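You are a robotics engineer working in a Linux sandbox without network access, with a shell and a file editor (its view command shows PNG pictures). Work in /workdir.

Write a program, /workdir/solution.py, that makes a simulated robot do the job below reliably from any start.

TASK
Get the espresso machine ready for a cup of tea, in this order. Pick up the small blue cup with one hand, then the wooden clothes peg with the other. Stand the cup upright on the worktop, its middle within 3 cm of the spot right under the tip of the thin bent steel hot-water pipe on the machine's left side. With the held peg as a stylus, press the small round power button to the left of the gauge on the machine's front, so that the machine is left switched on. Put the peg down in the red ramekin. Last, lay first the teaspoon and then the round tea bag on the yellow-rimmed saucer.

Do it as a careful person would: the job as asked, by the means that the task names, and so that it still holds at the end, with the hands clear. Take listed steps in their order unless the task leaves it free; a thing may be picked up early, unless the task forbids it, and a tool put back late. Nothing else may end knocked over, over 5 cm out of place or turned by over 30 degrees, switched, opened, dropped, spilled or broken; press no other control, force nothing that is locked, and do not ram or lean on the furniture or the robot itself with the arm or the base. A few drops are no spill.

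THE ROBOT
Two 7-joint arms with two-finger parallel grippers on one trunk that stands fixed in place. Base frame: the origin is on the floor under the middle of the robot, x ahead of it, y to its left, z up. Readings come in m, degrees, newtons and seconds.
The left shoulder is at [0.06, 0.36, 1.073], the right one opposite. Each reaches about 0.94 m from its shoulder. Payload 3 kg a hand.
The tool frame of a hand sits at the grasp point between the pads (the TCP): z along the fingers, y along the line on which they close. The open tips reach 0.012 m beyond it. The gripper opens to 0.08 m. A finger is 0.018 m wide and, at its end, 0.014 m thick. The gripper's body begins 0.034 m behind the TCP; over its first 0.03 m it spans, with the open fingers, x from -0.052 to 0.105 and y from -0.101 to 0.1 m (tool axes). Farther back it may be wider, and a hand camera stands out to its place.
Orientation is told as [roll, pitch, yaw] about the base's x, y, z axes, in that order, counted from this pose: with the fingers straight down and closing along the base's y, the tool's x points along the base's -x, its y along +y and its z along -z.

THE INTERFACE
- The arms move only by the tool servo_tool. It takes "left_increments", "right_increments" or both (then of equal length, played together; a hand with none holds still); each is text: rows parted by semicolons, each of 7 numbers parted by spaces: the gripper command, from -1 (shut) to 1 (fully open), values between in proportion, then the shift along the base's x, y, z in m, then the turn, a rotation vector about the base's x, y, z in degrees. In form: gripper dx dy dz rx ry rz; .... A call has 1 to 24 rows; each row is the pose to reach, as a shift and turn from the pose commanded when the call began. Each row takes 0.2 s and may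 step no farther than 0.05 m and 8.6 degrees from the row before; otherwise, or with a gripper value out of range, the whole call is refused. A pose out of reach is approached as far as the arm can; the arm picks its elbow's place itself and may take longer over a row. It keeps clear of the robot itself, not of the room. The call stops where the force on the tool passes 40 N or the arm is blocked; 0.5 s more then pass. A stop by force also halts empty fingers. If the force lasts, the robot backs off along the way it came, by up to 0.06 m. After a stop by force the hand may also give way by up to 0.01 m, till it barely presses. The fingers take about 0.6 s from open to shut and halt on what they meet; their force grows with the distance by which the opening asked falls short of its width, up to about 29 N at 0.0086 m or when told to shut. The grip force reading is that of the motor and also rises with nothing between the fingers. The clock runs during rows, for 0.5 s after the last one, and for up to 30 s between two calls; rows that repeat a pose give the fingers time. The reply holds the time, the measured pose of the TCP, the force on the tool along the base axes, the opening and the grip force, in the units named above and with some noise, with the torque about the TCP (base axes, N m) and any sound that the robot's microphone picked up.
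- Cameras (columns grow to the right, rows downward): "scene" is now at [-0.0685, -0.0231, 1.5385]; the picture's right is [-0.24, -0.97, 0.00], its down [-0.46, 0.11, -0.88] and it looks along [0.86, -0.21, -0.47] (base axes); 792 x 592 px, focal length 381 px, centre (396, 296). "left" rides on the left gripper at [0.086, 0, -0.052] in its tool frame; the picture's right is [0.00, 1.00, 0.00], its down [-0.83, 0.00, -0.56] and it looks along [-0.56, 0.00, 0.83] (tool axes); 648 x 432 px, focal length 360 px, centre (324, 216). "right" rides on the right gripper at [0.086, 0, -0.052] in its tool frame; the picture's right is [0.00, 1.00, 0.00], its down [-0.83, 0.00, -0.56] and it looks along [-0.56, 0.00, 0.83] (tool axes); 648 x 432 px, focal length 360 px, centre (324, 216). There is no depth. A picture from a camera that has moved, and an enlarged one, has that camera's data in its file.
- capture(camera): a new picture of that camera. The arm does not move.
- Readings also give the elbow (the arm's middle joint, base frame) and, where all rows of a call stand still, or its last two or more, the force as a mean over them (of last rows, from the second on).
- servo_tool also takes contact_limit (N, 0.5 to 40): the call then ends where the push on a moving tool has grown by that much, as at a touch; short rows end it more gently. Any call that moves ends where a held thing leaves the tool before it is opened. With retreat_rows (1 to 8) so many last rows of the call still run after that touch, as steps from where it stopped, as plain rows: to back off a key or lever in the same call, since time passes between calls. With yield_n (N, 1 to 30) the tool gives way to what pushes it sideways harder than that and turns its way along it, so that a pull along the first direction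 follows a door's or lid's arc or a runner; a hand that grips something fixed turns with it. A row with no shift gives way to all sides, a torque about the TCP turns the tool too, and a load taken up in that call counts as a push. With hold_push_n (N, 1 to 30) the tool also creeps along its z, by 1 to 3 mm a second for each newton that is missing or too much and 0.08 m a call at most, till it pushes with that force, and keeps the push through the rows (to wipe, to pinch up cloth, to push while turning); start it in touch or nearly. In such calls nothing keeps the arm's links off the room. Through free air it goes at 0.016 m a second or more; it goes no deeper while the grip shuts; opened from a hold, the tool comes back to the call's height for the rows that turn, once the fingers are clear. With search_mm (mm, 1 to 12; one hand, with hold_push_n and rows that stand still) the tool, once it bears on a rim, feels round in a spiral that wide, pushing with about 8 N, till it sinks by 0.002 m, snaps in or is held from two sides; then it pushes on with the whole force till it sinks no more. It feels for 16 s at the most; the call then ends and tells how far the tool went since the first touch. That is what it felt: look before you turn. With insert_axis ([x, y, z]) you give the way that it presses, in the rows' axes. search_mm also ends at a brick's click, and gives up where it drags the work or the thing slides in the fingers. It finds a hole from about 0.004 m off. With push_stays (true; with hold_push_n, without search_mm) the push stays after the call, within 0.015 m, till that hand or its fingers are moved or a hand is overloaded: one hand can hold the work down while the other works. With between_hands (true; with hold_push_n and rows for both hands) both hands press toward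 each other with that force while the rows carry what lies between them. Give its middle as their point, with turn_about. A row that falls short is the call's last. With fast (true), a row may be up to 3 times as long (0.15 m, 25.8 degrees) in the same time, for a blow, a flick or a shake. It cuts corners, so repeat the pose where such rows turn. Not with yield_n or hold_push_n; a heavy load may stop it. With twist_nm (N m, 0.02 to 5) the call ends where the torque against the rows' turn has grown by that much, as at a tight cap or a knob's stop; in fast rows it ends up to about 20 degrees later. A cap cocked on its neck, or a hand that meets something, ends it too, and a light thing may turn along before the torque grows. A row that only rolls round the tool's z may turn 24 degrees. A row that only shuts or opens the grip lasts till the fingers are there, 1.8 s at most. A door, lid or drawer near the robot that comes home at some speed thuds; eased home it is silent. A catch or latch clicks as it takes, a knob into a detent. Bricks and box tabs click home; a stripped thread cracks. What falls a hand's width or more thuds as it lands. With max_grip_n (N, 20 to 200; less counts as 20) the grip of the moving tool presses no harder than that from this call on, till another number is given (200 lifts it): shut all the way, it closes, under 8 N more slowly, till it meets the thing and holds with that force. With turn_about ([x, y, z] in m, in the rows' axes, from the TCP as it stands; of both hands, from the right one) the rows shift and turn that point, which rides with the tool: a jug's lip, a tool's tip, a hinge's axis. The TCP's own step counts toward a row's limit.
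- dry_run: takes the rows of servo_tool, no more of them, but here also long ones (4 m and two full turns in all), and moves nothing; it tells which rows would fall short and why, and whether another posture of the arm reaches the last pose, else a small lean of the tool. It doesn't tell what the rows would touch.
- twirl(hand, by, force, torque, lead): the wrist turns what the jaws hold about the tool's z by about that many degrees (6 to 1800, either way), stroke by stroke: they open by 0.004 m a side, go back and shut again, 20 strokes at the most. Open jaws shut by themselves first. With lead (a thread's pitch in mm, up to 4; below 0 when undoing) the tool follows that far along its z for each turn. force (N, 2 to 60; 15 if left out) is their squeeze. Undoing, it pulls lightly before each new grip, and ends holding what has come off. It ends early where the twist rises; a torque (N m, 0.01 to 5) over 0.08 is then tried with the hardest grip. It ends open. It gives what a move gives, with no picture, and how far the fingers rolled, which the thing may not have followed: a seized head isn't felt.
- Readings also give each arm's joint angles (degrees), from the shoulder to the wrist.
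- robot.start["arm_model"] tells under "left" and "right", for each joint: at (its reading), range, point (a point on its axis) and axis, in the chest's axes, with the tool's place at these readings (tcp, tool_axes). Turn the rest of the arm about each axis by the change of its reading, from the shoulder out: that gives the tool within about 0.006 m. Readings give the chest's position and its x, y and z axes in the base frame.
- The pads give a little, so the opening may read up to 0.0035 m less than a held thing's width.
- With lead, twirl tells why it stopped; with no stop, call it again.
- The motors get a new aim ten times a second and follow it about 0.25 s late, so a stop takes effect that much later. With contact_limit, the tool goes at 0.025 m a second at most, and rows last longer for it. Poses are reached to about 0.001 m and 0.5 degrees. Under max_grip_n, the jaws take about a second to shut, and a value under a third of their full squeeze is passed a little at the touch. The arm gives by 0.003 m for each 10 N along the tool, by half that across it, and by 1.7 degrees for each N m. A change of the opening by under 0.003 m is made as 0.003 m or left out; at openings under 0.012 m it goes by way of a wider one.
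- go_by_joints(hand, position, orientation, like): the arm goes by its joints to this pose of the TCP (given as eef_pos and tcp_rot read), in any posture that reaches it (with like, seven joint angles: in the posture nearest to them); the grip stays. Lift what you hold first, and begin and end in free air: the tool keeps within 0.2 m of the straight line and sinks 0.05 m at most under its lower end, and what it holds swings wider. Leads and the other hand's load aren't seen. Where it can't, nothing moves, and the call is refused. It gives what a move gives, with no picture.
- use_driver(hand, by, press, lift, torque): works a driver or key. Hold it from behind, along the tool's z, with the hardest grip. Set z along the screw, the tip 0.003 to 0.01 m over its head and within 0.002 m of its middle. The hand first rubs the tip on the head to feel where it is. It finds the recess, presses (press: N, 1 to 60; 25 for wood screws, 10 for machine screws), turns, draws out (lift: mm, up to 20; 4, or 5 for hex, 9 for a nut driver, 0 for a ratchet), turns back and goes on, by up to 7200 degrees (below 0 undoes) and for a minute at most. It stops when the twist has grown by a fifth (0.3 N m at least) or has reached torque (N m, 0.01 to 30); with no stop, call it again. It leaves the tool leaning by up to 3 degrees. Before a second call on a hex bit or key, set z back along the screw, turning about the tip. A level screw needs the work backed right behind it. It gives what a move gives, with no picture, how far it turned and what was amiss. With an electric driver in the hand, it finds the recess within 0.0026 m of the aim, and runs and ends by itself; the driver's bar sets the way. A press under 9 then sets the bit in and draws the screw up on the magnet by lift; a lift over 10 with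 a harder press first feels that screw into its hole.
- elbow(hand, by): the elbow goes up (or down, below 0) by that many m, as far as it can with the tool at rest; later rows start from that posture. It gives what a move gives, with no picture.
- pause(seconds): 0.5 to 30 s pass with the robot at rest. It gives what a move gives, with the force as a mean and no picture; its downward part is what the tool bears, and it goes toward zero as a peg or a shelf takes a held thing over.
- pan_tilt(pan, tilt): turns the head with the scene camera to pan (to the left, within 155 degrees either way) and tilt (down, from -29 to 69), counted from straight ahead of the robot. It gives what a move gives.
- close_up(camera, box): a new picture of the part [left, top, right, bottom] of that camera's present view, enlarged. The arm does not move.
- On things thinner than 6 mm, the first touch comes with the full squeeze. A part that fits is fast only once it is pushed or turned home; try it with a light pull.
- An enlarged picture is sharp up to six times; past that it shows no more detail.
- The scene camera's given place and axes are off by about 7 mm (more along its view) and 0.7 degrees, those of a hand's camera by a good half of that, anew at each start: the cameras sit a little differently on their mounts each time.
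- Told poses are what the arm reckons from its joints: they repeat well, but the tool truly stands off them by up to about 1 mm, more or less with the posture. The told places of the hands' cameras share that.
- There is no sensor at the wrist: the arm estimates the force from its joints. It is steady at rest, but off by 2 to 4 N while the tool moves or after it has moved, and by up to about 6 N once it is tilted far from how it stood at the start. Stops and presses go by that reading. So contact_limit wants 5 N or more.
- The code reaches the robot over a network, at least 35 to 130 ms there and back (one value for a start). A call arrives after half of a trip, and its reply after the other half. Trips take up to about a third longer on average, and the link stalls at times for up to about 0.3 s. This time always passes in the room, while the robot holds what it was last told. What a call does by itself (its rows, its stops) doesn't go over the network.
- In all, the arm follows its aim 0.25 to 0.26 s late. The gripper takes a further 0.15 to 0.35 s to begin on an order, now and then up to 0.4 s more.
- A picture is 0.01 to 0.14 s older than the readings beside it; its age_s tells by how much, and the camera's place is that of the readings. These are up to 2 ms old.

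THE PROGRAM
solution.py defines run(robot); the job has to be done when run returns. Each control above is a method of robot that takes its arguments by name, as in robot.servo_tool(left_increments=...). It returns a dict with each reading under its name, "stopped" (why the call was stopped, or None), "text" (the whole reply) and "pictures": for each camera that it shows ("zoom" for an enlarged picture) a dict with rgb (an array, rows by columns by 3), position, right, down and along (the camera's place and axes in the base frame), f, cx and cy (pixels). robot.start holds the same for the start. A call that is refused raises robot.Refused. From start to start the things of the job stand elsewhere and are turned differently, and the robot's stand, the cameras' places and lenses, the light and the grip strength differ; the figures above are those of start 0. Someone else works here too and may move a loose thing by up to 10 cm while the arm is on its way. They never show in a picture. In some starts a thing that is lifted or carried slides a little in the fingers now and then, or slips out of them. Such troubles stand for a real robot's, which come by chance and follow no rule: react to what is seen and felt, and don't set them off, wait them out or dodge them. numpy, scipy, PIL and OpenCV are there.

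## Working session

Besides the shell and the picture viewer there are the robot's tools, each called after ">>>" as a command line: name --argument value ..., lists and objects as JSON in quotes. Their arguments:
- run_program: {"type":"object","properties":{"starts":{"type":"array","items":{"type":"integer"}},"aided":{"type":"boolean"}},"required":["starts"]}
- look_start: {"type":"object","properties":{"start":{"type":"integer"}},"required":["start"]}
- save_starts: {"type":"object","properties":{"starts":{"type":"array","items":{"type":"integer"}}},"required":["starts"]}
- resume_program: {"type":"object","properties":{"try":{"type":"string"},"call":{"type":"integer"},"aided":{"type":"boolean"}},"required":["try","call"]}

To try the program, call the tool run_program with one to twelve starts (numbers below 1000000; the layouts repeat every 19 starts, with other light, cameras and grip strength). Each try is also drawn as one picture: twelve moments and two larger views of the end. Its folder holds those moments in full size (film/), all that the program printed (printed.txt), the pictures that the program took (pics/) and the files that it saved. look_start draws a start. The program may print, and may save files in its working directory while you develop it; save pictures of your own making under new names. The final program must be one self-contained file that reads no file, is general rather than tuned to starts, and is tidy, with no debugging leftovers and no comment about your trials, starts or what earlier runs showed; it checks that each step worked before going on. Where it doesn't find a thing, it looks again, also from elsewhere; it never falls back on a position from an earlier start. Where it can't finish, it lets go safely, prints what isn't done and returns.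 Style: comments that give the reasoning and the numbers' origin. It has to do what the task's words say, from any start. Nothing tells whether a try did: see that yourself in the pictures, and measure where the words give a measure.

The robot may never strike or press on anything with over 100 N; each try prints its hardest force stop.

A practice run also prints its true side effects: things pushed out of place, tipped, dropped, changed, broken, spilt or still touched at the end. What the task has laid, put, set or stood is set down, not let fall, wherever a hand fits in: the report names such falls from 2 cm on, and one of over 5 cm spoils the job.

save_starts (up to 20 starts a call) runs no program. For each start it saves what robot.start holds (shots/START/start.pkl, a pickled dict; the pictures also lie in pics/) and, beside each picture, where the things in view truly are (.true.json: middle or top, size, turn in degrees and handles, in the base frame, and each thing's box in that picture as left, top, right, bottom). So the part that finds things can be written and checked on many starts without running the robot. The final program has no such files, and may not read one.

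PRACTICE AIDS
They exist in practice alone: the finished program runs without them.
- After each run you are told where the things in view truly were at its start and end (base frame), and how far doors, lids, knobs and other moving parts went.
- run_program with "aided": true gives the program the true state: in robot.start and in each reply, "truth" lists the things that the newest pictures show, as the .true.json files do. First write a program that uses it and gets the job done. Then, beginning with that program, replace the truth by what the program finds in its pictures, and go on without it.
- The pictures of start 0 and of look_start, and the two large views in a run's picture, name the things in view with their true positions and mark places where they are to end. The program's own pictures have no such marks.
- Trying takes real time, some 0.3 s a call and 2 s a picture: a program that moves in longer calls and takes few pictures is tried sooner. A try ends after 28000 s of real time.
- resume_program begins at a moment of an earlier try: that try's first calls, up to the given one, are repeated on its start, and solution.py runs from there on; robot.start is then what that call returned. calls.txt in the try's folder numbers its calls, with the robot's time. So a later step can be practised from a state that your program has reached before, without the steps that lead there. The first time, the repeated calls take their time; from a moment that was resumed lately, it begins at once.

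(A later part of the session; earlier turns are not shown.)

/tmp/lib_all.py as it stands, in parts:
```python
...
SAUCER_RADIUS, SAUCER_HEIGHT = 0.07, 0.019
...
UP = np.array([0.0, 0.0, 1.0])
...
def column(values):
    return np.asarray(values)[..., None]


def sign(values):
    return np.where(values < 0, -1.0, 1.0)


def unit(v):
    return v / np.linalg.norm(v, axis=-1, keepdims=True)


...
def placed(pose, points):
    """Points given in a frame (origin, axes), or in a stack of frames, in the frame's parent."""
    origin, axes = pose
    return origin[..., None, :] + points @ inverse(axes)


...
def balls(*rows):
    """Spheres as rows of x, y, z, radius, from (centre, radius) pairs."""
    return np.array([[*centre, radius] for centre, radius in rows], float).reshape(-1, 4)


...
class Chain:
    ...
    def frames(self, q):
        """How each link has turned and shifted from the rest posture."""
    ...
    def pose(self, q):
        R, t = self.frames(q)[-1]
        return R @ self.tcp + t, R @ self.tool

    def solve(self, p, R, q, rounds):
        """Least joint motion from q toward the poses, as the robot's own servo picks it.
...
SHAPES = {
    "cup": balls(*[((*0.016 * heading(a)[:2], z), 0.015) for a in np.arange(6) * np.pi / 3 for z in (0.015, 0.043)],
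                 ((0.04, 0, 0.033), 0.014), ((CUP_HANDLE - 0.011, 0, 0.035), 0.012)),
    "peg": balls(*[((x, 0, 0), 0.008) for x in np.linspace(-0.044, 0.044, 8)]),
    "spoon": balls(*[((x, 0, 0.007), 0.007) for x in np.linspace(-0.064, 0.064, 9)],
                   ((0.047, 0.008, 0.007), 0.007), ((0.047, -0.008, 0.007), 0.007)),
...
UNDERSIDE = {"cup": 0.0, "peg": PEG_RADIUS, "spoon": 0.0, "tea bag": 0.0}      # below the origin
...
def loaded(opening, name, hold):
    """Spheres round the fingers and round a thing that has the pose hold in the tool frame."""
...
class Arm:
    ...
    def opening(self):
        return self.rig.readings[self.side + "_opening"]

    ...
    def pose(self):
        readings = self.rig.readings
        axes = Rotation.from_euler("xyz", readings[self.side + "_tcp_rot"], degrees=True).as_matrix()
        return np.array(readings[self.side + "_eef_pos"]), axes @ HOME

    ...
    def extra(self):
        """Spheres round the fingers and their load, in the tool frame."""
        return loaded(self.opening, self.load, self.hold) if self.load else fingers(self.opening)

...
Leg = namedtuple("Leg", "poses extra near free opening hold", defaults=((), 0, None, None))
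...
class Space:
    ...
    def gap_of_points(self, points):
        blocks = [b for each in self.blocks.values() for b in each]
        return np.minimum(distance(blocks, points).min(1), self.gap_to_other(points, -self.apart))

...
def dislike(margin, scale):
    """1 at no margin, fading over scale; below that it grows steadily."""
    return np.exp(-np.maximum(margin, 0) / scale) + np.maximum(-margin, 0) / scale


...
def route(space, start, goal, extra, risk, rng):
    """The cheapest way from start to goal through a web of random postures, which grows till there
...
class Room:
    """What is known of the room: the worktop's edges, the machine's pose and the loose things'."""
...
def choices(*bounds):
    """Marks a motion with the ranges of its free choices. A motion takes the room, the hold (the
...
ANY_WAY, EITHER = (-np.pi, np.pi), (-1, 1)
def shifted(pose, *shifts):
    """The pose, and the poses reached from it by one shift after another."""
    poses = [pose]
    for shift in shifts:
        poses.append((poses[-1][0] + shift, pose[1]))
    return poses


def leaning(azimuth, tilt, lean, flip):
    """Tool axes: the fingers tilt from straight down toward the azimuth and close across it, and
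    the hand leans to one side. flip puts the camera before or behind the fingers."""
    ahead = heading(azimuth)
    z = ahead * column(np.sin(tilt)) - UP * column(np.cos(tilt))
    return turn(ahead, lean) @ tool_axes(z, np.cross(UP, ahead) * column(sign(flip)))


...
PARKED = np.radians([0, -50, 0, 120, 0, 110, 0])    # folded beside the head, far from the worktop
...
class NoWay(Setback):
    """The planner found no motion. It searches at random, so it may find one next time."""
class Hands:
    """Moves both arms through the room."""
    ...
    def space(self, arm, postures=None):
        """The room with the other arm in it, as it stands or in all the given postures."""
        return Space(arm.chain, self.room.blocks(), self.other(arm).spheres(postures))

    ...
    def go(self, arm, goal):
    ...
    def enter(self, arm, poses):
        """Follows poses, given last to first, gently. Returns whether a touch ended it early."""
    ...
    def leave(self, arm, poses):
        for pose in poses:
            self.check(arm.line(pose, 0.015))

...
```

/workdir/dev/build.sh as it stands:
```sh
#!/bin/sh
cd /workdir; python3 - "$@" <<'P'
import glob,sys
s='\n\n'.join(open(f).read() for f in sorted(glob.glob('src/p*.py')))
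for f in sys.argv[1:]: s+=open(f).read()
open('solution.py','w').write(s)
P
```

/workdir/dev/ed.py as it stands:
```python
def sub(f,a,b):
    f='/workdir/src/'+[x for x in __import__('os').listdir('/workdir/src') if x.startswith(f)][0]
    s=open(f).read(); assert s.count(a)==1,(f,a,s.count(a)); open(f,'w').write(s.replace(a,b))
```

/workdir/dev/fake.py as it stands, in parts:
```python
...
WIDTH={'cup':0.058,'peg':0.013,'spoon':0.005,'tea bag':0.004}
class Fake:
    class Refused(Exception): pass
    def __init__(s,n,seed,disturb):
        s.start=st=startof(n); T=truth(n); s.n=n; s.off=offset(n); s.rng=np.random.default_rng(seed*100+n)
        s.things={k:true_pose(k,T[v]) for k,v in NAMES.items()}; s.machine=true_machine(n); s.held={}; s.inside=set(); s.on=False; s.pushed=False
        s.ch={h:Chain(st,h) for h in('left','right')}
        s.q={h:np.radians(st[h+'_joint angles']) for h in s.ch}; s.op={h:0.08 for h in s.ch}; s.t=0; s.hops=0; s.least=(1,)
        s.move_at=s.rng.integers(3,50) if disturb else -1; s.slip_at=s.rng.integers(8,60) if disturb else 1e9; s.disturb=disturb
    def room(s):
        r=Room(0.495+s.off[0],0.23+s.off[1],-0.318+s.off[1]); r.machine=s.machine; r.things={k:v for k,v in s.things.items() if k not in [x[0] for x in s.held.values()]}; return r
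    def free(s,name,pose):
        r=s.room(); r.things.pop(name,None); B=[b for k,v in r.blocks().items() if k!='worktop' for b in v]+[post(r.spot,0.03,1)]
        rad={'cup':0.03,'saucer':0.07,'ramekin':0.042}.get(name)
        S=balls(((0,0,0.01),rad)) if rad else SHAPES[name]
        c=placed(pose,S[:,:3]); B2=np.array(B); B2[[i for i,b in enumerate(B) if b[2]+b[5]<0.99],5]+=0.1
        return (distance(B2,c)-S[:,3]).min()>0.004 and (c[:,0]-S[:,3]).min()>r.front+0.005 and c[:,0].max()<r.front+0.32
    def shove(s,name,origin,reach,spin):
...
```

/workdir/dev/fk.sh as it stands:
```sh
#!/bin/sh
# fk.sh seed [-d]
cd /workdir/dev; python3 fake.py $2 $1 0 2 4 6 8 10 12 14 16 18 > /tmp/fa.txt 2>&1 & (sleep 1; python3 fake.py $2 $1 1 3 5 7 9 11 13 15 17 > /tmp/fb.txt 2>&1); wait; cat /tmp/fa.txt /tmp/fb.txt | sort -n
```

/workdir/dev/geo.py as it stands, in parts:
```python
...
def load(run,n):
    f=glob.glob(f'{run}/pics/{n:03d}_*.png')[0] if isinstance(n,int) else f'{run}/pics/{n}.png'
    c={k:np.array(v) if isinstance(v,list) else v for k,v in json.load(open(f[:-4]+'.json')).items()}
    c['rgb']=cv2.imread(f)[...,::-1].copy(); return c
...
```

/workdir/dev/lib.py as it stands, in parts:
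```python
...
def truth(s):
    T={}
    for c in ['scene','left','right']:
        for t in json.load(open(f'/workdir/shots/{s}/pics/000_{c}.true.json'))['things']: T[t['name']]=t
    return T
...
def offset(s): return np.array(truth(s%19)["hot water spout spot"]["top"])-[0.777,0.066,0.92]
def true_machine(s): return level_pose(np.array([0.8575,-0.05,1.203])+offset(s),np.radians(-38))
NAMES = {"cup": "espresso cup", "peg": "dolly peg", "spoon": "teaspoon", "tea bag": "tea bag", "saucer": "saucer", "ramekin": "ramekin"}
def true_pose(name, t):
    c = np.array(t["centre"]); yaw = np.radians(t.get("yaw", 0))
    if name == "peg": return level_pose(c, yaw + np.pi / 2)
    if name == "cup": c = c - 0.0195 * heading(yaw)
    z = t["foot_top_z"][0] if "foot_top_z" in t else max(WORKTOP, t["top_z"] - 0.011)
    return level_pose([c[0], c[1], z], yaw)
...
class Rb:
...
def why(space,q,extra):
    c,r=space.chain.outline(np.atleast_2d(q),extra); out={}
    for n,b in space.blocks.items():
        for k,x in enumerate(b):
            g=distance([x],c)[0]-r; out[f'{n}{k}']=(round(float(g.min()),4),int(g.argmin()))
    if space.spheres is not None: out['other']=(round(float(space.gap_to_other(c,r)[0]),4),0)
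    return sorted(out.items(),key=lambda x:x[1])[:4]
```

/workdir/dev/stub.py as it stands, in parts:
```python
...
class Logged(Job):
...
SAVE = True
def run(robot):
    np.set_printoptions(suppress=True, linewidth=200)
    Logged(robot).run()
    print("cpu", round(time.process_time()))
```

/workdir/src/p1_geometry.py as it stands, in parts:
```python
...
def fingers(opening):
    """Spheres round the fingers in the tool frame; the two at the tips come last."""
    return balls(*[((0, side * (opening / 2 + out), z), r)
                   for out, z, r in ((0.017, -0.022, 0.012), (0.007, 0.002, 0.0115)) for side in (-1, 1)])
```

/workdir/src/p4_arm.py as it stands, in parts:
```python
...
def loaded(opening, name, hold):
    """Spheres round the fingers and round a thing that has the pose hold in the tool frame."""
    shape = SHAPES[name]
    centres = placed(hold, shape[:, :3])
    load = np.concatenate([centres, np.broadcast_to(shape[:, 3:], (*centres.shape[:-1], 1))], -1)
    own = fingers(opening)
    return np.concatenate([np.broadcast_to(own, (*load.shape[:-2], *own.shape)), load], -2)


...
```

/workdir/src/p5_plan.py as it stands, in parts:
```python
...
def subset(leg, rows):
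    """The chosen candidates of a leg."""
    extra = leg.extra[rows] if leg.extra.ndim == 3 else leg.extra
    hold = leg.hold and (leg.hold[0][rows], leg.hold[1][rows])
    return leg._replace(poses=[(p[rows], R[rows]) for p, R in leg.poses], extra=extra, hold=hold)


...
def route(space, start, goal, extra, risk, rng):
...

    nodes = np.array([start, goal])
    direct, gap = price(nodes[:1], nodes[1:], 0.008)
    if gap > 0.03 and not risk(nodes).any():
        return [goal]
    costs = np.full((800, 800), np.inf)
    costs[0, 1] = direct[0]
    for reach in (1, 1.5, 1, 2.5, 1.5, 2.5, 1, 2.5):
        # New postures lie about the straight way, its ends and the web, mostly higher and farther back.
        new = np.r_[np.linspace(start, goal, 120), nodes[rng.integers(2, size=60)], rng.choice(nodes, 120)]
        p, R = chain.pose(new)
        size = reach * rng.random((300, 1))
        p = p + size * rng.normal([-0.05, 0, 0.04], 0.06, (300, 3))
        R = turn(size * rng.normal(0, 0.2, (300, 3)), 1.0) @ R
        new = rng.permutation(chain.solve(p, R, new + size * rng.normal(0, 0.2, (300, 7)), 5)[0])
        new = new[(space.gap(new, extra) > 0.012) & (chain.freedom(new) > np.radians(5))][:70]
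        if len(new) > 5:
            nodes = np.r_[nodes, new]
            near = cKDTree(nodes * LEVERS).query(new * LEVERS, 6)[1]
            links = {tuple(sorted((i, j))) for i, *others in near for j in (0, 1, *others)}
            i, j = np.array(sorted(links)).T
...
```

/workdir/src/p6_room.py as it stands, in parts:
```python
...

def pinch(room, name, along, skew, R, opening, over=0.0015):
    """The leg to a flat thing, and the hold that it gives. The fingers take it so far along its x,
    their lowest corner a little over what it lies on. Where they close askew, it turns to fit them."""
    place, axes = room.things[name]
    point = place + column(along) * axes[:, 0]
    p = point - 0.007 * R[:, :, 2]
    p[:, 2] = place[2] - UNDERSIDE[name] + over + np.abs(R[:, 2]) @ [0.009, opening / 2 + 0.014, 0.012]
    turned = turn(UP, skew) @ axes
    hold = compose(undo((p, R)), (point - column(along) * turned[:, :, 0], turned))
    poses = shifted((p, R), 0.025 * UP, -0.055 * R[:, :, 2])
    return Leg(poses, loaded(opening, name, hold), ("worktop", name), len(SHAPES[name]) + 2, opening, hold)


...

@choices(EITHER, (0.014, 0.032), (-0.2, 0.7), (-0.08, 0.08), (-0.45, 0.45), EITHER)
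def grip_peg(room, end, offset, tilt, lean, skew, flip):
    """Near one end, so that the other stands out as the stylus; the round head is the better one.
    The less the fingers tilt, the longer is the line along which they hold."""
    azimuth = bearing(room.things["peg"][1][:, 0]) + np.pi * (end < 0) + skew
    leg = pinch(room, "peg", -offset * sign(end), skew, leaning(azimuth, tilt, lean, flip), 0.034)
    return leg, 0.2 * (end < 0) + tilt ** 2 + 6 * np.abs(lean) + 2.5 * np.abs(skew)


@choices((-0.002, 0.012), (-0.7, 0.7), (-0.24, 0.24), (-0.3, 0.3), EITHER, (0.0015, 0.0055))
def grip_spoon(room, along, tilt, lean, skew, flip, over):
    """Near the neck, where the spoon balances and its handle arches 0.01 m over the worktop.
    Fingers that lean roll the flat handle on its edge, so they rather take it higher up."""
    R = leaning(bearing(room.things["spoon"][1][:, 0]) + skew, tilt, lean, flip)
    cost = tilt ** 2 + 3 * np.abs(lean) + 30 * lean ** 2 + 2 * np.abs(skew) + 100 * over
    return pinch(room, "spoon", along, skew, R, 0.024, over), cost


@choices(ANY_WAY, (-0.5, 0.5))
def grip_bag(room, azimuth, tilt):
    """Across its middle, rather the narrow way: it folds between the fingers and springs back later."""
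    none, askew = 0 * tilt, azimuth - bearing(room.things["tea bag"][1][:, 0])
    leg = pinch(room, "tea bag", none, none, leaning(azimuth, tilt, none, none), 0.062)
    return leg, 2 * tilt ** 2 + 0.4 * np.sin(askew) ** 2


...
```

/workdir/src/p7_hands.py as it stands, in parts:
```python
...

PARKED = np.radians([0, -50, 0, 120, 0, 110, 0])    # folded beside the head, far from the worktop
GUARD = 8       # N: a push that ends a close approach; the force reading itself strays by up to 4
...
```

View /workdir/dev/m1.png

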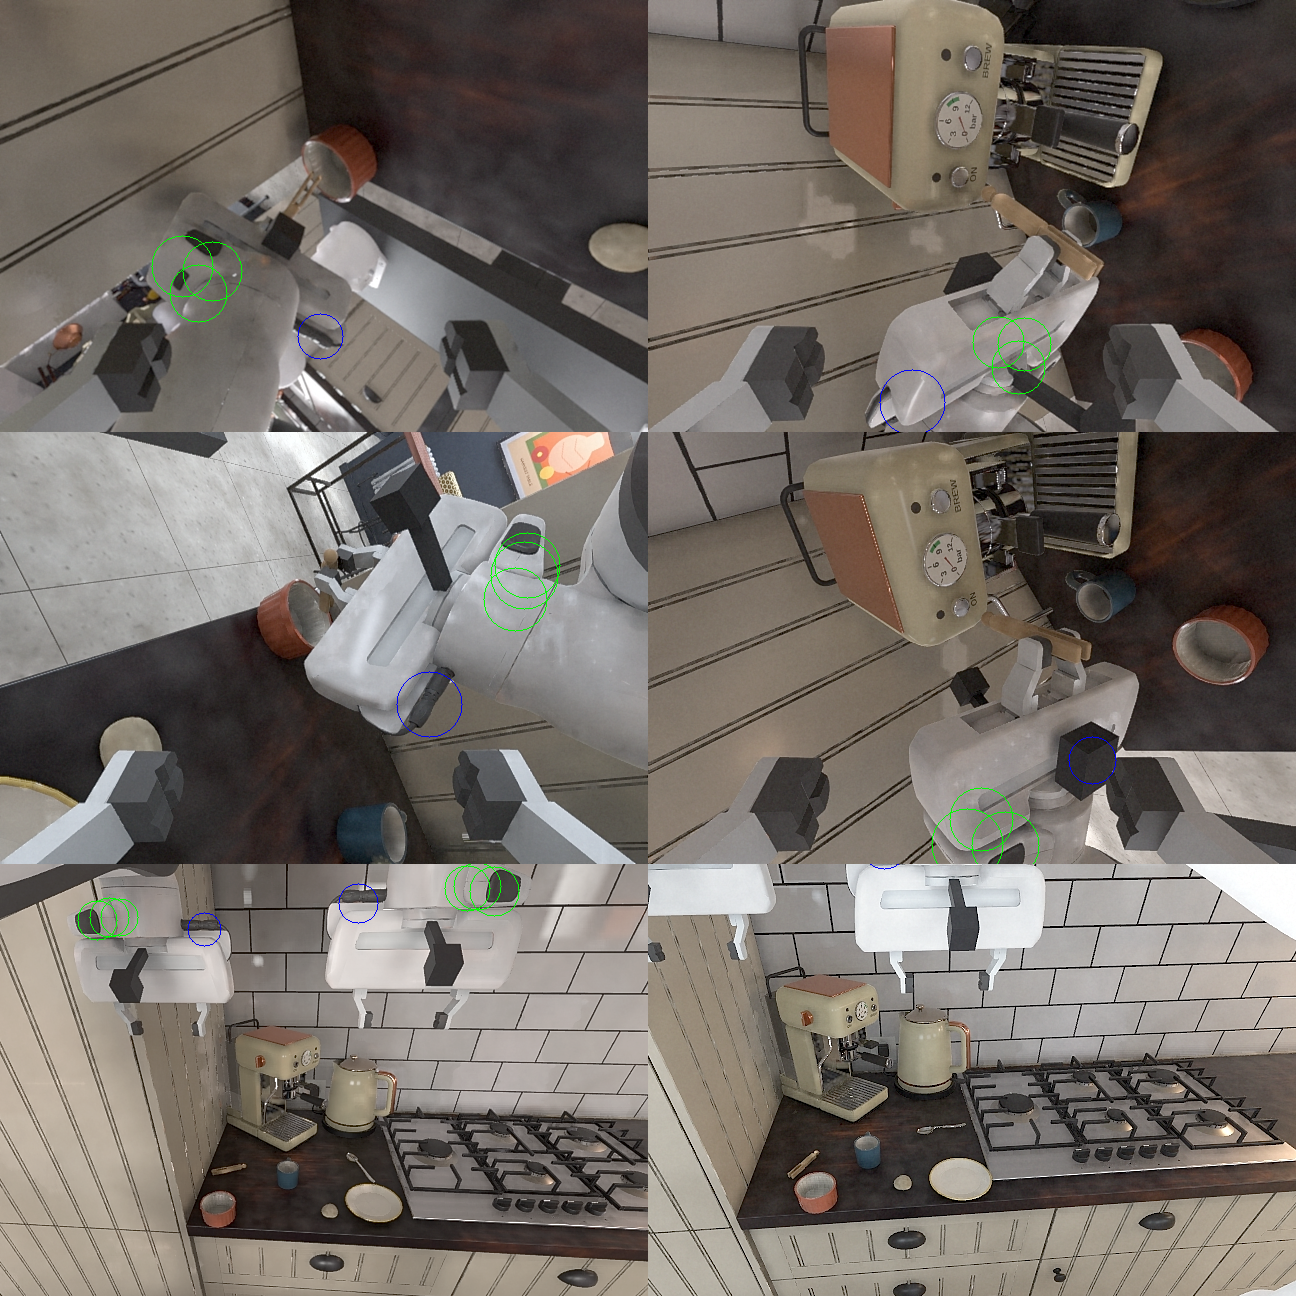

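```bash
cd /workdir/dev; grep -B3 -A2 "Setback" /tmp/fake_{2,4,6,12,14}_0.txt | cut -c1-200; python3 - <<'E'
from ed import sub
sub('p1','''            ((-0.046, -0.046 * self.mirror, -0.133), 0.035))                    # guiding grip''','''            *[((0, -y * self.mirror, -0.128), 0.027) for y in (0.05, 0.076)])   # guiding grip''')
sub('p6','''    @property
    def spot(self):''','''    def way_out(self, name):
        """The shift that draws a thing out from under the saucer's rim, where it reaches under that."""
        if "saucer" not in self.things or name == "cup":
            return np.zeros(3)
        spokes = (placed(self.things[name], SHAPES[name][:, :3]) - self.things["saucer"][0]) * [1, 1, 0]
        shortest = min(spokes, key=np.linalg.norm)
        return unit(shortest) * np.clip(SAUCER_RADIUS + 0.014 - np.linalg.norm(shortest), 0, 0.035)

    @property
    def spot(self):''')
sub('p6','''    return Leg(poses, loaded(opening, name, hold), ("worktop", name)''','''    drawn = hold[0] + room.way_out(name) @ R, hold[1]
    return Leg(poses, loaded(opening, name, drawn), ("worktop", name)''')
sub('p9','''        arm.load, arm.hold = name, leg.hold
        del room.things[name]
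''','''        arm.load, arm.hold, way_out = name, leg.hold, room.way_out(name)
        del room.things[name]
''')
sub('p9','''        self.leave(arm, shifted(arm.pose, 0.02 * UP)[1:])''','''        if way_out.any():
            self.enter(arm, shifted(arm.pose, way_out + 0.001 * UP)[1:])
        self.leave(arm, shifted(arm.pose, 0.02 * UP)[1:])''')
sub('p7','''        now = self.space(arm)
''','''        now, dead_ends = self.space(arm), []
''')
sub('p7','''            hindrance = 3 * dislike(now.gap_of_points(sight), 0.015)
''','''            hindrance = 3 * dislike(now.gap_of_points(sight), 0.015)
            hindrance += sum(4 * dislike(np.linalg.norm(p - end, axis=1), 0.15) for end in dead_ends)
''')
sub('p7','''        self.go(arm, self.plan(arm, self.space(arm, postures), propose, bounds, "get a view", least=0.012).postures[0])
''','''        while len(dead_ends) < 3:
            plan = self.plan(arm, self.space(arm, postures), propose, bounds, "get a view", least=0.012)
            try:
                return self.go(arm, plan.postures[0])
            except NoWay:
                dead_ends.append(plan.poses[0][0])
        raise NoWay(f"the {arm.side} arm finds no way to a view")
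''')
E
./fk.sh 0
```

```text
/tmp/fake_2_0.txt-DONE switch the machine on 90.4
/tmp/fake_2_0.txt-  plan left put the peg down [ 0.65  0.6  -0.77] [0.49 0.18 0.98] [ 69.  43. -58.  95.  19. 115.   8.]
/tmp/fake_2_0.txt-  plan right get a view [ 1.02  0.4   0.29 -2.08] [0.38 0.06 1.04] [   9.  -14.   49.  150. -151.   40.   46.]
/tmp/fake_2_0.txt:Setback: the right arm finds no free way.
/tmp/fake_2_0.txt-  plan left put the peg down [ 0.67  0.6  -0.71] [0.49 0.18 0.99] [ 70.  42. -60.  97.  23. 114.   9.]
/tmp/fake_2_0.txt-  plan right get a view [1.2  0.4  0.42 1.46] [ 0.46 -0.1   1.12] [  3. -15.   9. 140.  76.  74. -28.]
--
/tmp/fake_4_0.txt-  plan left take the peg [ 0.18  0.02  0.02 -0.05 -0.18 -0.88  0.17 -0.18 -1.28 -3.11  0.69 -0.03] [0.75 0.09 0.93] [ 60.  75. -80.  67.  74.  90. 107.]
/tmp/fake_4_0.txt-  plan right make room [ 0.78 -0.15  0.96  0.32 -0.   -0.03] [ 0.78 -0.15  1.01] [ 46.  31. -36. 103. 120.  36.  60.]
/tmp/fake_4_0.txt-  plan right make room [ 0.79 -0.18  0.96  0.28 -0.05  0.  ] [ 0.79 -0.18  1.02] [ 41.  33. -39. 101. 105.  54.  62.]
/tmp/fake_4_0.txt:Setback: the left arm finds no free way.
/tmp/fake_4_0.txt-  plan left take the peg [ 0.01  0.02 -0.06  0.06  0.18  0.29  0.26 -0.08 -1.45 -3.14  0.75  0.11] [0.75 0.08 0.94] [ 44.  51. -33.  68.  22.  69. -35.]
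/tmp/fake_4_0.txt-DONE pick up the peg 39.6
--
/tmp/fake_6_0.txt-DONE switch the machine on 86.7
/tmp/fake_6_0.txt-  plan left put the peg down [ 0.71  0.6  -0.05] [0.58 0.02 0.98] [  59.   35.  -43.   91.   47.   89. -137.]
/tmp/fake_6_0.txt-  plan right get a view [-0.39  0.42  0.24  2.05] [0.45 0.06 1.02] [  28.    6.   34.  137. -108.   67.  -93.]
/tmp/fake_6_0.txt:Setback: the right arm finds no free way.
/tmp/fake_6_0.txt-  plan left put the peg down [ 0.61  0.6  -0.03] [0.58 0.02 0.98] [  59.   35.  -43.   91.   45.   90. -141.]
/tmp/fake_6_0.txt-  plan right get a view [ 2.37  0.4   0.3  -0.61] [ 0.72 -0.11  1.11] [   2.   38.   11.   66.   39.   91. -155.]
--
/tmp/fake_12_0.txt-  plan left take the peg [ 0.79  0.02  0.06  0.06 -0.02 -0.69 -0.1   0.01 -1.25 -2.49  0.64 -0.08] [0.72 0.06 0.94] [ 59.  57. -55.  73.  47.  78. -39.]
/tmp/fake_12_0.txt-  plan right make room [ 0.78 -0.15  0.96  1.66 -0.    0.  ] [ 0.78 -0.15  1.01] [  35.   35.  -32.   92.   78.   58. -104.]
/tmp/fake_12_0.txt-  plan right make room [ 0.75 -0.2   0.96  0.46  0.    0.  ] [ 0.75 -0.2   1.01] [  29.   39.  -37.   84.   70.   86. -120.]
/tmp/fake_12_0.txt:Setback: the left arm finds no free way.
/tmp/fake_12_0.txt-  plan left take the peg [-0.96  0.02 -0.11 -0.01 -0.07  0.59  0.08 -0.1   1.33 -2.11  0.66  0.05] [0.68 0.09 0.93] [ 25.  34.  -2.  89.  -1.  63. -20.]
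/tmp/fake_12_0.txt-DONE pick up the peg 47.7
--
/tmp/fake_14_0.txt-DONE switch the machine on 99.9
/tmp/fake_14_0.txt-  plan left put the peg down [ 3.1   0.6  -1.13] [0.66 0.2  0.98] [ 18.  35.  12.  84. -42.  96.  80.]
/tmp/fake_14_0.txt-  plan right get a view [0.04 0.47 0.24 2.99] [0.45 0.2  1.  ] [  42.   29.   29.  115. -119.   81.  -48.]
/tmp/fake_14_0.txt:Setback: the right arm finds no free way.
/tmp/fake_14_0.txt-  plan left put the peg down [ 3.14  0.6  -1.11] [0.66 0.2  0.98] [ 18.  35.  11.  84. -41.  96.  81.]
/tmp/fake_14_0.txt-  plan right get a view [-0.1   0.48  0.24  2.82] [0.45 0.21 1.01] [  21.   44.   57.  112. -128.   97.  -67.]
/tmp/fake_14_0.txt:Setback: the right arm finds no free way.
/tmp/fake_14_0.txt-  plan left put the peg down [ 3.14  0.6  -1.15] [0.66 0.2  0.98] [ 19.  36.  10.  82. -41.  98.  81.]
/tmp/fake_14_0.txt-  plan right get a view [-0.04  0.44  0.24  3.  ] [0.45 0.21 1.  ] [  31.   40.   45.  111. -124.   96.  -53.]
 0 0 ok t 149 cpu 18  
 1 0 ok t 178 cpu 20  
 2 0 ok t 166 cpu 21  
 3 0 ok t 177 cpu 20  
 4 0 ok t 187 cpu 26  
 5 0 ok t 167 cpu 22  
 6 0 ok t 165 cpu 19  
 7 0 ok t 179 cpu 27  left arm finds no free way. x2
 8 0 ok t 163 cpu 17  
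 9 0 ok t 176 cpu 20  
 10 0 ok t 159 cpu 19  
 11 0 ok t 160 cpu 18  
 12 0 ok t 174 cpu 21 (-0.01, 'fittings', 'left', 0) 
 13 0 ok t 166 cpu 21  
 14 0 ok t 177 cpu 20  
 15 0 ok t 163 cpu 18  
 16 0 ok t 161 cpu 19  
 17 0 ok t 158 cpu 21  
 18 0 ok t 162 cpu 20  
```

```bash
cd /workdir/dev; grep -B4 -A2 "Setback" /tmp/fake_7_0.txt | cut -c1-200; python3 - <<'E'
from ed import sub
sub('p9','0.06 * UP, (0.4, 1.2), ANY_WAY)','0.06 * UP, (0.4, 1.2), (0.7, 2.9))')
E
./fk.sh 1 -d
```

```text
   lamp 1
DONE switch the machine on 96.2
  plan left put the peg down [ 0.09  0.69 -0.01] [0.5  0.1  0.98] [  81.   53.  -77.   99.   52.  117. -178.]
  plan right get a view [ 2.25  0.52  0.27 -2.82] [ 0.63 -0.05  1.02] [ 16.  40.  -9.  86.  77. 108.  65.]
Setback: the left arm finds no free way.
DONE put the peg in the ramekin 111.4
  plan right take the spoon [ 0.01 -0.12  0.   -0.3   0.42  0.    0.84  0.6 ] [ 0.77 -0.24  0.93] [ 25.  44. -20.  75.   9.  68. -55.]
  plan right put the spoon down [0.85 0.1 ] [ 0.58 -0.22  0.95] [ 28.  10. -12. 124.  -2.  52. -31.]
DONE lay the teaspoon on the saucer 134.5
  plan right take the tea bag [ 2.12  0.03  0.42 -0.6   0.03] [ 0.56 -0.12  0.93] [ 23.  12.   2. 125.   2.  43. -98.]
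Setback: the left arm finds no free way.
  plan right take the tea bag [ 2.2   0.01  0.32 -0.61  0.03] [ 0.56 -0.12  0.93] [  39.   12.  -13.  125.    5.   43. -104.]
  plan right put the tea bag down [ 0.41 -0.54  0.03] [ 0.62 -0.25  0.95] [  28.   13.  -17.  122.    6.   47. -142.]
 0 1 FAIL t 133 cpu 101    ## moved saucer | right arm finds no way to take spoon. x8 | Not done: lay teaspoon on saucer; lay tea bag on saucer; put peg in ramekin; stand cup under pipe.
 1 1 ok t 172 cpu 22    ## moved spoon
 2 1 ok t 219 cpu 27    ## slipped peg | peg slipped out of fingers. |   ## moved cup
 3 1 ok t 189 cpu 24    ## moved tea bag |   ## slipped spoon | spoon slipped out of fingers.
 4 1 ok t 166 cpu 16  
 5 1 ok t 171 cpu 18    ## moved tea bag
 6 1 FAIL t 152 cpu 82    ## moved ramekin | right arm finds no way to take tea bag. x8 | Not done: lay tea bag on saucer; lay teaspoon on saucer; put peg in ramekin; stand cup under pipe.
 7 1 ok t 169 cpu 21    ## moved cup
 8 1 ok t 162 cpu 17    ## moved ramekin
 9 1 ok t 245 cpu 28 (0.0003, 'machine', 'right', 226)   ## moved cup |   ## slipped spoon | spoon slipped out of fingers.
 10 1 ok t 169 cpu 18    ## moved spoon
 11 1 ok t 179 cpu 19    ## slipped peg | peg slipped out of fingers. |   ## moved tea bag
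 12 1 FAIL t 92 cpu 109 (-0.01, 'fittings', 'left', 0)   ## moved peg | left arm finds no way to take peg. x8 | Not done: pick up peg; stand cup under pipe; switch machine on; put peg in ramekin; lay teaspoon on saucer; lay tea bag on saucer.
 13 1 ok t 193 cpu 18    ## slipped peg | peg slipped out of fingers. |   ## moved tea bag
 14 1 ok t 170 cpu 20    ## moved peg
 15 1 ok t 159 cpu 15  
 16 1 ok t 189 cpu 24    ## moved saucer |   ## slipped peg | peg slipped out of fingers.
 17 1 ok t 160 cpu 16    ## moved ramekin
 18 1 ok t 180 cpu 20    ## moved saucer
```

```bash
cd /workdir/dev; grep "##" /tmp/fake_{0,6,12}_1.txt; cat > t31.py <<'E'
from lib import *
s=7; e=Hands(Rb(s)); off=offset(s); r=e.room=Room(0.495+off[0],0.23+off[1],-0.318+off[1]); r.machine=true_machine(s); T=truth(s)
r.things={n:true_pose(n,T[NAMES[n]]) for n in NAMES}; del r.things['peg']
L=e.left; q=np.radians([[81.,53,-77,99,52,117,-178]]); p,R=L.chain.pose(q); q=L.chain.solve(p+0.055*UP-0.015*X,R,q,10)[0][0]
e.rig.readings=dict(e.rig.readings); e.rig.readings['left_joint angles']=np.degrees(q); e.rig.readings['left_opening']=0.03
for rq in ([16,40,-9,86,77,108,65],np.degrees(PARKED)):
    e.rig.readings['right_joint angles']=rq
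    sp=e.space(L); print(why(sp,q,L.extra()))
    goal=np.r_[PARKED[:6],-1.5]
    print([why(sp,x,L.extra())[0] for x in np.linspace(q,goal,12)])
    for k in range(4):
        t=time.time(); w=route(sp,q,goal,L.extra(),lambda q:np.zeros(len(q)),e.rng); print(w and np.degrees(w).round().tolist(),time.time()-t)
print(L.chain.frames(q)[2][0]@L.chain.points[3]+L.chain.frames(q)[2][1])
E
python3 t31.py
```

```text
/tmp/fake_0_1.txt:  ## moved saucer
/tmp/fake_0_1.txt:  ## now saucer [0.042 0.008 0.   ] [ 0.632 -0.222  0.92 ]
/tmp/fake_6_1.txt:  ## moved ramekin
/tmp/fake_6_1.txt:  ## now ramekin [ 0.05 -0.05  0.  ] [ 0.658 -0.006  0.92 ]
/tmp/fake_12_1.txt:  ## moved peg
/tmp/fake_12_1.txt:  ## now peg [0.002 0.059 0.   ] [0.704 0.135 0.926]
[('fittings5', (0.0135, 2)), ('fittings0', (0.0197, 38)), ('ramekin0', (0.036, 45)), ('other', (0.0611, 0))]
[('fittings5', (0.0135, 2)), ('fittings0', (-0.0225, 38)), ('fittings0', (-0.0524, 14)), ('fittings0', (-0.093, 14)), ('fittings0', (-0.1281, 14)), ('fittings0', (-0.1594, 14)), ('fittings0', (-0.1667, 14)), ('fittings0', (-0.1247, 14)), ('fittings0', (-0.0698, 14)), ('fittings0', (-0.0057, 50)), ('fittings0', (0.0448, 50)), ('fittings5', (0.0888, 4))]
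[[90.0, -31.0, -39.0, 121.0, 0.0, 83.0, -74.0], [45.0, -31.0, -12.0, 134.0, 44.0, 124.0, -114.0], [0.0, -50.0, 0.0, 120.0, 0.0, 110.0, -86.0]] 1.272205114364624
[[79.0, -52.0, -26.0, 111.0, -11.0, 132.0, -59.0], [0.0, -50.0, 0.0, 120.0, 0.0, 110.0, -86.0]] 1.4273359775543213
[[79.0, 26.0, -65.0, 93.0, 47.0, 138.0, -148.0], [85.0, 11.0, -51.0, 107.0, 47.0, 127.0, -127.0], [87.0, -11.0, -55.0, 131.0, 17.0, 97.0, -122.0], [61.0, -29.0, -28.0, 138.0, -4.0, 85.0, -105.0], [34.0, -51.0, -11.0, 128.0, -22.0, 101.0, -103.0], [0.0, -50.0, 0.0, 120.0, 0.0, 110.0, -86.0]] 1.4849236011505127
[[58.0, -48.0, -6.0, 129.0, 10.0, 123.0, -51.0], [0.0, -50.0, 0.0, 120.0, 0.0, 110.0, -86.0]] 0.890678882598877
[('fittings5', (0.0135, 2)), ('fittings0', (0.0197, 38)), ('ramekin0', (0.036, 45)), ('worktop0', (0.0777, 45))]
[('fittings5', (0.0135, 2)), ('fittings0', (-0.0225, 38)), ('fittings0', (-0.0524, 14)), ('fittings0', (-0.093, 14)), ('fittings0', (-0.1281, 14)), ('fittings0', (-0.1594, 14)), ('fittings0', (-0.1667, 14)), ('fittings0', (-0.1247, 14)), ('fittings0', (-0.0698, 14)), ('fittings0', (-0.0057, 50)), ('fittings0', (0.0448, 50)), ('fittings5', (0.0888, 4))]
[[90.0, 33.0, -79.0, 105.0, 39.0, 112.0, -170.0], [99.0, -30.0, -59.0, 144.0, 24.0, 89.0, -129.0], [61.0, -68.0, -24.0, 148.0, 29.0, 63.0, -149.0], [0.0, -50.0, 0.0, 120.0, 0.0, 110.0, -86.0]] 1.2022507190704346
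[[78.0, -30.0, -23.0, 115.0, -5.0, 92.0, -120.0], [0.0, -50.0, 0.0, 120.0, 0.0, 110.0, -86.0]] 1.1818439960479736
[[43.0, -27.0, -6.0, 111.0, 19.0, 122.0, -86.0], [0.0, -50.0, 0.0, 120.0, 0.0, 110.0, -86.0]] 1.5234005451202393
[[85.0, -38.0, -36.0, 134.0, 19.0, 104.0, -118.0], [0.0, -50.0, 0.0, 120.0, 0.0, 110.0, -86.0]] 1.7902889251708984
[0.1623 0.1236 1.2739]
```

```bash
cd /workdir/dev; python3 - <<'E'
from ed import sub
sub('p5','''        # New postures lie about the straight way, its ends and the web, mostly higher and farther back.
        new = np.r_[np.linspace(start, goal, 120), nodes[rng.integers(2, size=60)], rng.choice(nodes, 120)]
''','''        # New postures lie about the straight way, its ends and the web, mostly higher and farther
        # back, or on ways where some joints go before the others.
        new = np.r_[np.linspace(start, goal, 80), nodes[rng.integers(2, size=60)], rng.choice(nodes, 100),
                    start + (goal - start) * np.clip(rng.uniform(-0.3, 1.3, (60, 7)), 0, 1)]
''')
sub('p7','np.radians([0, -50, 0, 120, 0, 110, 0])','np.radians([25, -50, 0, 120, 0, 110, 0])')
sub('p1','''    """Spheres round the fingers in the tool frame; the two at the tips come last."""
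    return balls(*[((0, side * (opening / 2 + out), z), r)
                   for out, z, r in ((0.017, -0.022, 0.012), (0.007, 0.002, 0.0115)) for side in (-1, 1)])''','''    """Spheres round the fingers in the tool frame; the two at the tips come last."""
    shut = balls(*[((0, side * out, z), r)
                   for out, z, r in ((0.017, -0.022, 0.012), (0.007, 0.002, 0.0115)) for side in (-1, 1)])
    return shut + column(column(opening)) / 2 * np.sign(shut) * [0, 1, 0, 0]''')
sub('p4','np.broadcast_to(own, (*load.shape[:-2], *own.shape))','np.broadcast_to(own, (*load.shape[:-2], 4, 4))')
sub('p5','''    return leg._replace(poses=[(p[rows], R[rows]) for p, R in leg.poses], extra=extra, hold=hold)''','''    opening = leg.opening[rows] if np.ndim(leg.opening) else leg.opening
    return leg._replace(poses=[(p[rows], R[rows]) for p, R in leg.poses], extra=extra, hold=hold, opening=opening)''')
sub('p6','''    p[:, 2] = place[2] - UNDERSIDE[name] + over + np.abs(R[:, 2]) @ [0.009, opening / 2 + 0.014, 0.012]
''','''    drop = np.abs(R[:, 2]) @ [0.009, 0.014, 0.012] + np.abs(R[:, 2, 1]) * opening / 2
    p[:, 2] = place[2] - UNDERSIDE[name] + over + drop
''')
sub('p6','''def pinch(room''','''def span(width, skew):
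    """The opening for a rod that the fingers, 0.018 m wide, straddle askew."""
    return width / np.cos(skew) + 0.018 * np.abs(np.tan(skew))


def pinch(room''')
sub('p6','(-0.08, 0.08), (-0.45, 0.45), EITHER)','(-0.1, 0.1), (-0.9, 0.9), EITHER)')
sub('p6','leaning(azimuth, tilt, lean, flip), 0.034)','leaning(azimuth, tilt, lean, flip), span(0.028, skew))')
sub('p6','2.5 * np.abs(skew)','2 * np.abs(skew) + 3 * skew ** 2')
sub('p6','@choices((-0.002, 0.012), (-0.7, 0.7), (-0.24, 0.24), (-0.3, 0.3), EITHER','@choices((-0.045, 0.012), (-0.7, 0.7), (-0.24, 0.24), (-0.7, 0.7), EITHER')
sub('p6','''    cost = tilt ** 2 + 3 * np.abs(lean) + 30 * lean ** 2 + 2 * np.abs(skew) + 100 * over
    return pinch(room, "spoon", along, skew, R, 0.024, over), cost''','''    cost = tilt ** 2 + 3 * np.abs(lean) + 30 * lean ** 2 + 2 * np.abs(skew) + 100 * over + 60 * np.maximum(-along, 0)
    over = over * np.interp(along, [-0.045, -0.01], [0.3, 1])
    return pinch(room, "spoon", along, skew, R, span(0.02, skew), over), cost''')
sub('p6','''@choices(ANY_WAY, (-0.5, 0.5))
def grip_bag(room, azimuth, tilt):''','''@choices(ANY_WAY, (-0.7, 0.7), (0.006, 0.016))
def grip_bag(room, azimuth, tilt, play):''')
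sub('p6','''    leg = pinch(room, "tea bag", none, none, leaning(azimuth, tilt, none, none), 0.062)
    return leg, 2 * tilt ** 2 + 0.4 * np.sin(askew) ** 2''','''    opening = 0.04 + 0.009 * np.sin(askew) ** 2 + play
    leg = pinch(room, "tea bag", none, none, leaning(azimuth, tilt, none, none), opening)
    return leg, 2 * tilt ** 2 + 0.4 * np.sin(askew) ** 2 - 100 * (play - 0.016)''')
E
python3 - <<'E'
s=open('stub.py').read()
s=s[:s.index('def run(robot):')]+'''def run(robot):
    import io, contextlib, traceback
    np.set_printoptions(suppress=True, linewidth=200); out = io.StringIO()
    with contextlib.redirect_stdout(out):
        try: Logged(robot).run()
        except Exception: print("CRASH", traceback.format_exc())
    open("log.txt", "w").write(out.getvalue())
    for l in out.getvalue().splitlines():
        if any(k in l for k in ("Setback", "TRUE", "WRONG", "NOT-IN", "stopped", "heard", "CRASH", "done", "again")) and not l.endswith("click"): print(l.strip()[:130])
    print("cpu", round(time.process_time()))
'''
open('stub.py','w').write(s)
E
python3 - <<'E'
s=open('fake.py').read()
s=s.replace(".min()>0.004 and",".min()>CLEAR and").replace("class Fake:","CLEAR=float(os.environ.get('CLEAR',0.015))\nclass Fake:")
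open('fake.py','w').write(s)
E
CLEAR=0.004 ./fk.sh 1 -d
```

```text
 0 1 ok t 191 cpu 19    ## moved tea bag
 1 1 ok t 164 cpu 17    ## moved saucer
 2 1 FAIL t 192 cpu 100    ## slipped peg | peg slipped out of fingers. |   ## moved cup | right arm finds no way to take cup. x8 | Not done: stand cup under pipe.
 3 1 ok t 188 cpu 22    ## moved saucer |   ## slipped spoon | spoon slipped out of fingers.
 4 1 ok t 180 cpu 19    ## moved saucer
 5 1 ok t 156 cpu 16    ## moved tea bag
 6 1 ok t 158 cpu 17    ## moved saucer
 7 1 ok t 168 cpu 18    ## moved cup
 8 1 ok t 160 cpu 18    ## moved ramekin
 9 1 ok t 147 cpu 17  
 10 1 ok t 168 cpu 20    ## moved saucer
 11 1 ok t 197 cpu 26    ## slipped peg | peg slipped out of fingers. |   ## moved peg
 12 1 ok t 201 cpu 28 (-0.01, 'fittings', 'left', 0)   ## moved peg |   ## slipped peg | peg slipped out of fingers.
 13 1 ok t 187 cpu 21    ## slipped peg | peg slipped out of fingers. |   ## moved saucer
 14 1 ok t 179 cpu 19    ## moved peg
 15 1 ok t 154 cpu 17  
 16 1 ok t 176 cpu 19    ## moved saucer |   ## slipped peg | peg slipped out of fingers.
 17 1 ok t 181 cpu 20    ## moved ramekin
 18 1 ok t 181 cpu 19    ## moved saucer
```

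```bash
cd /workdir; dev/build.sh dev/stub.py; python3 -c "import solution"
```

```text
(no output)
```

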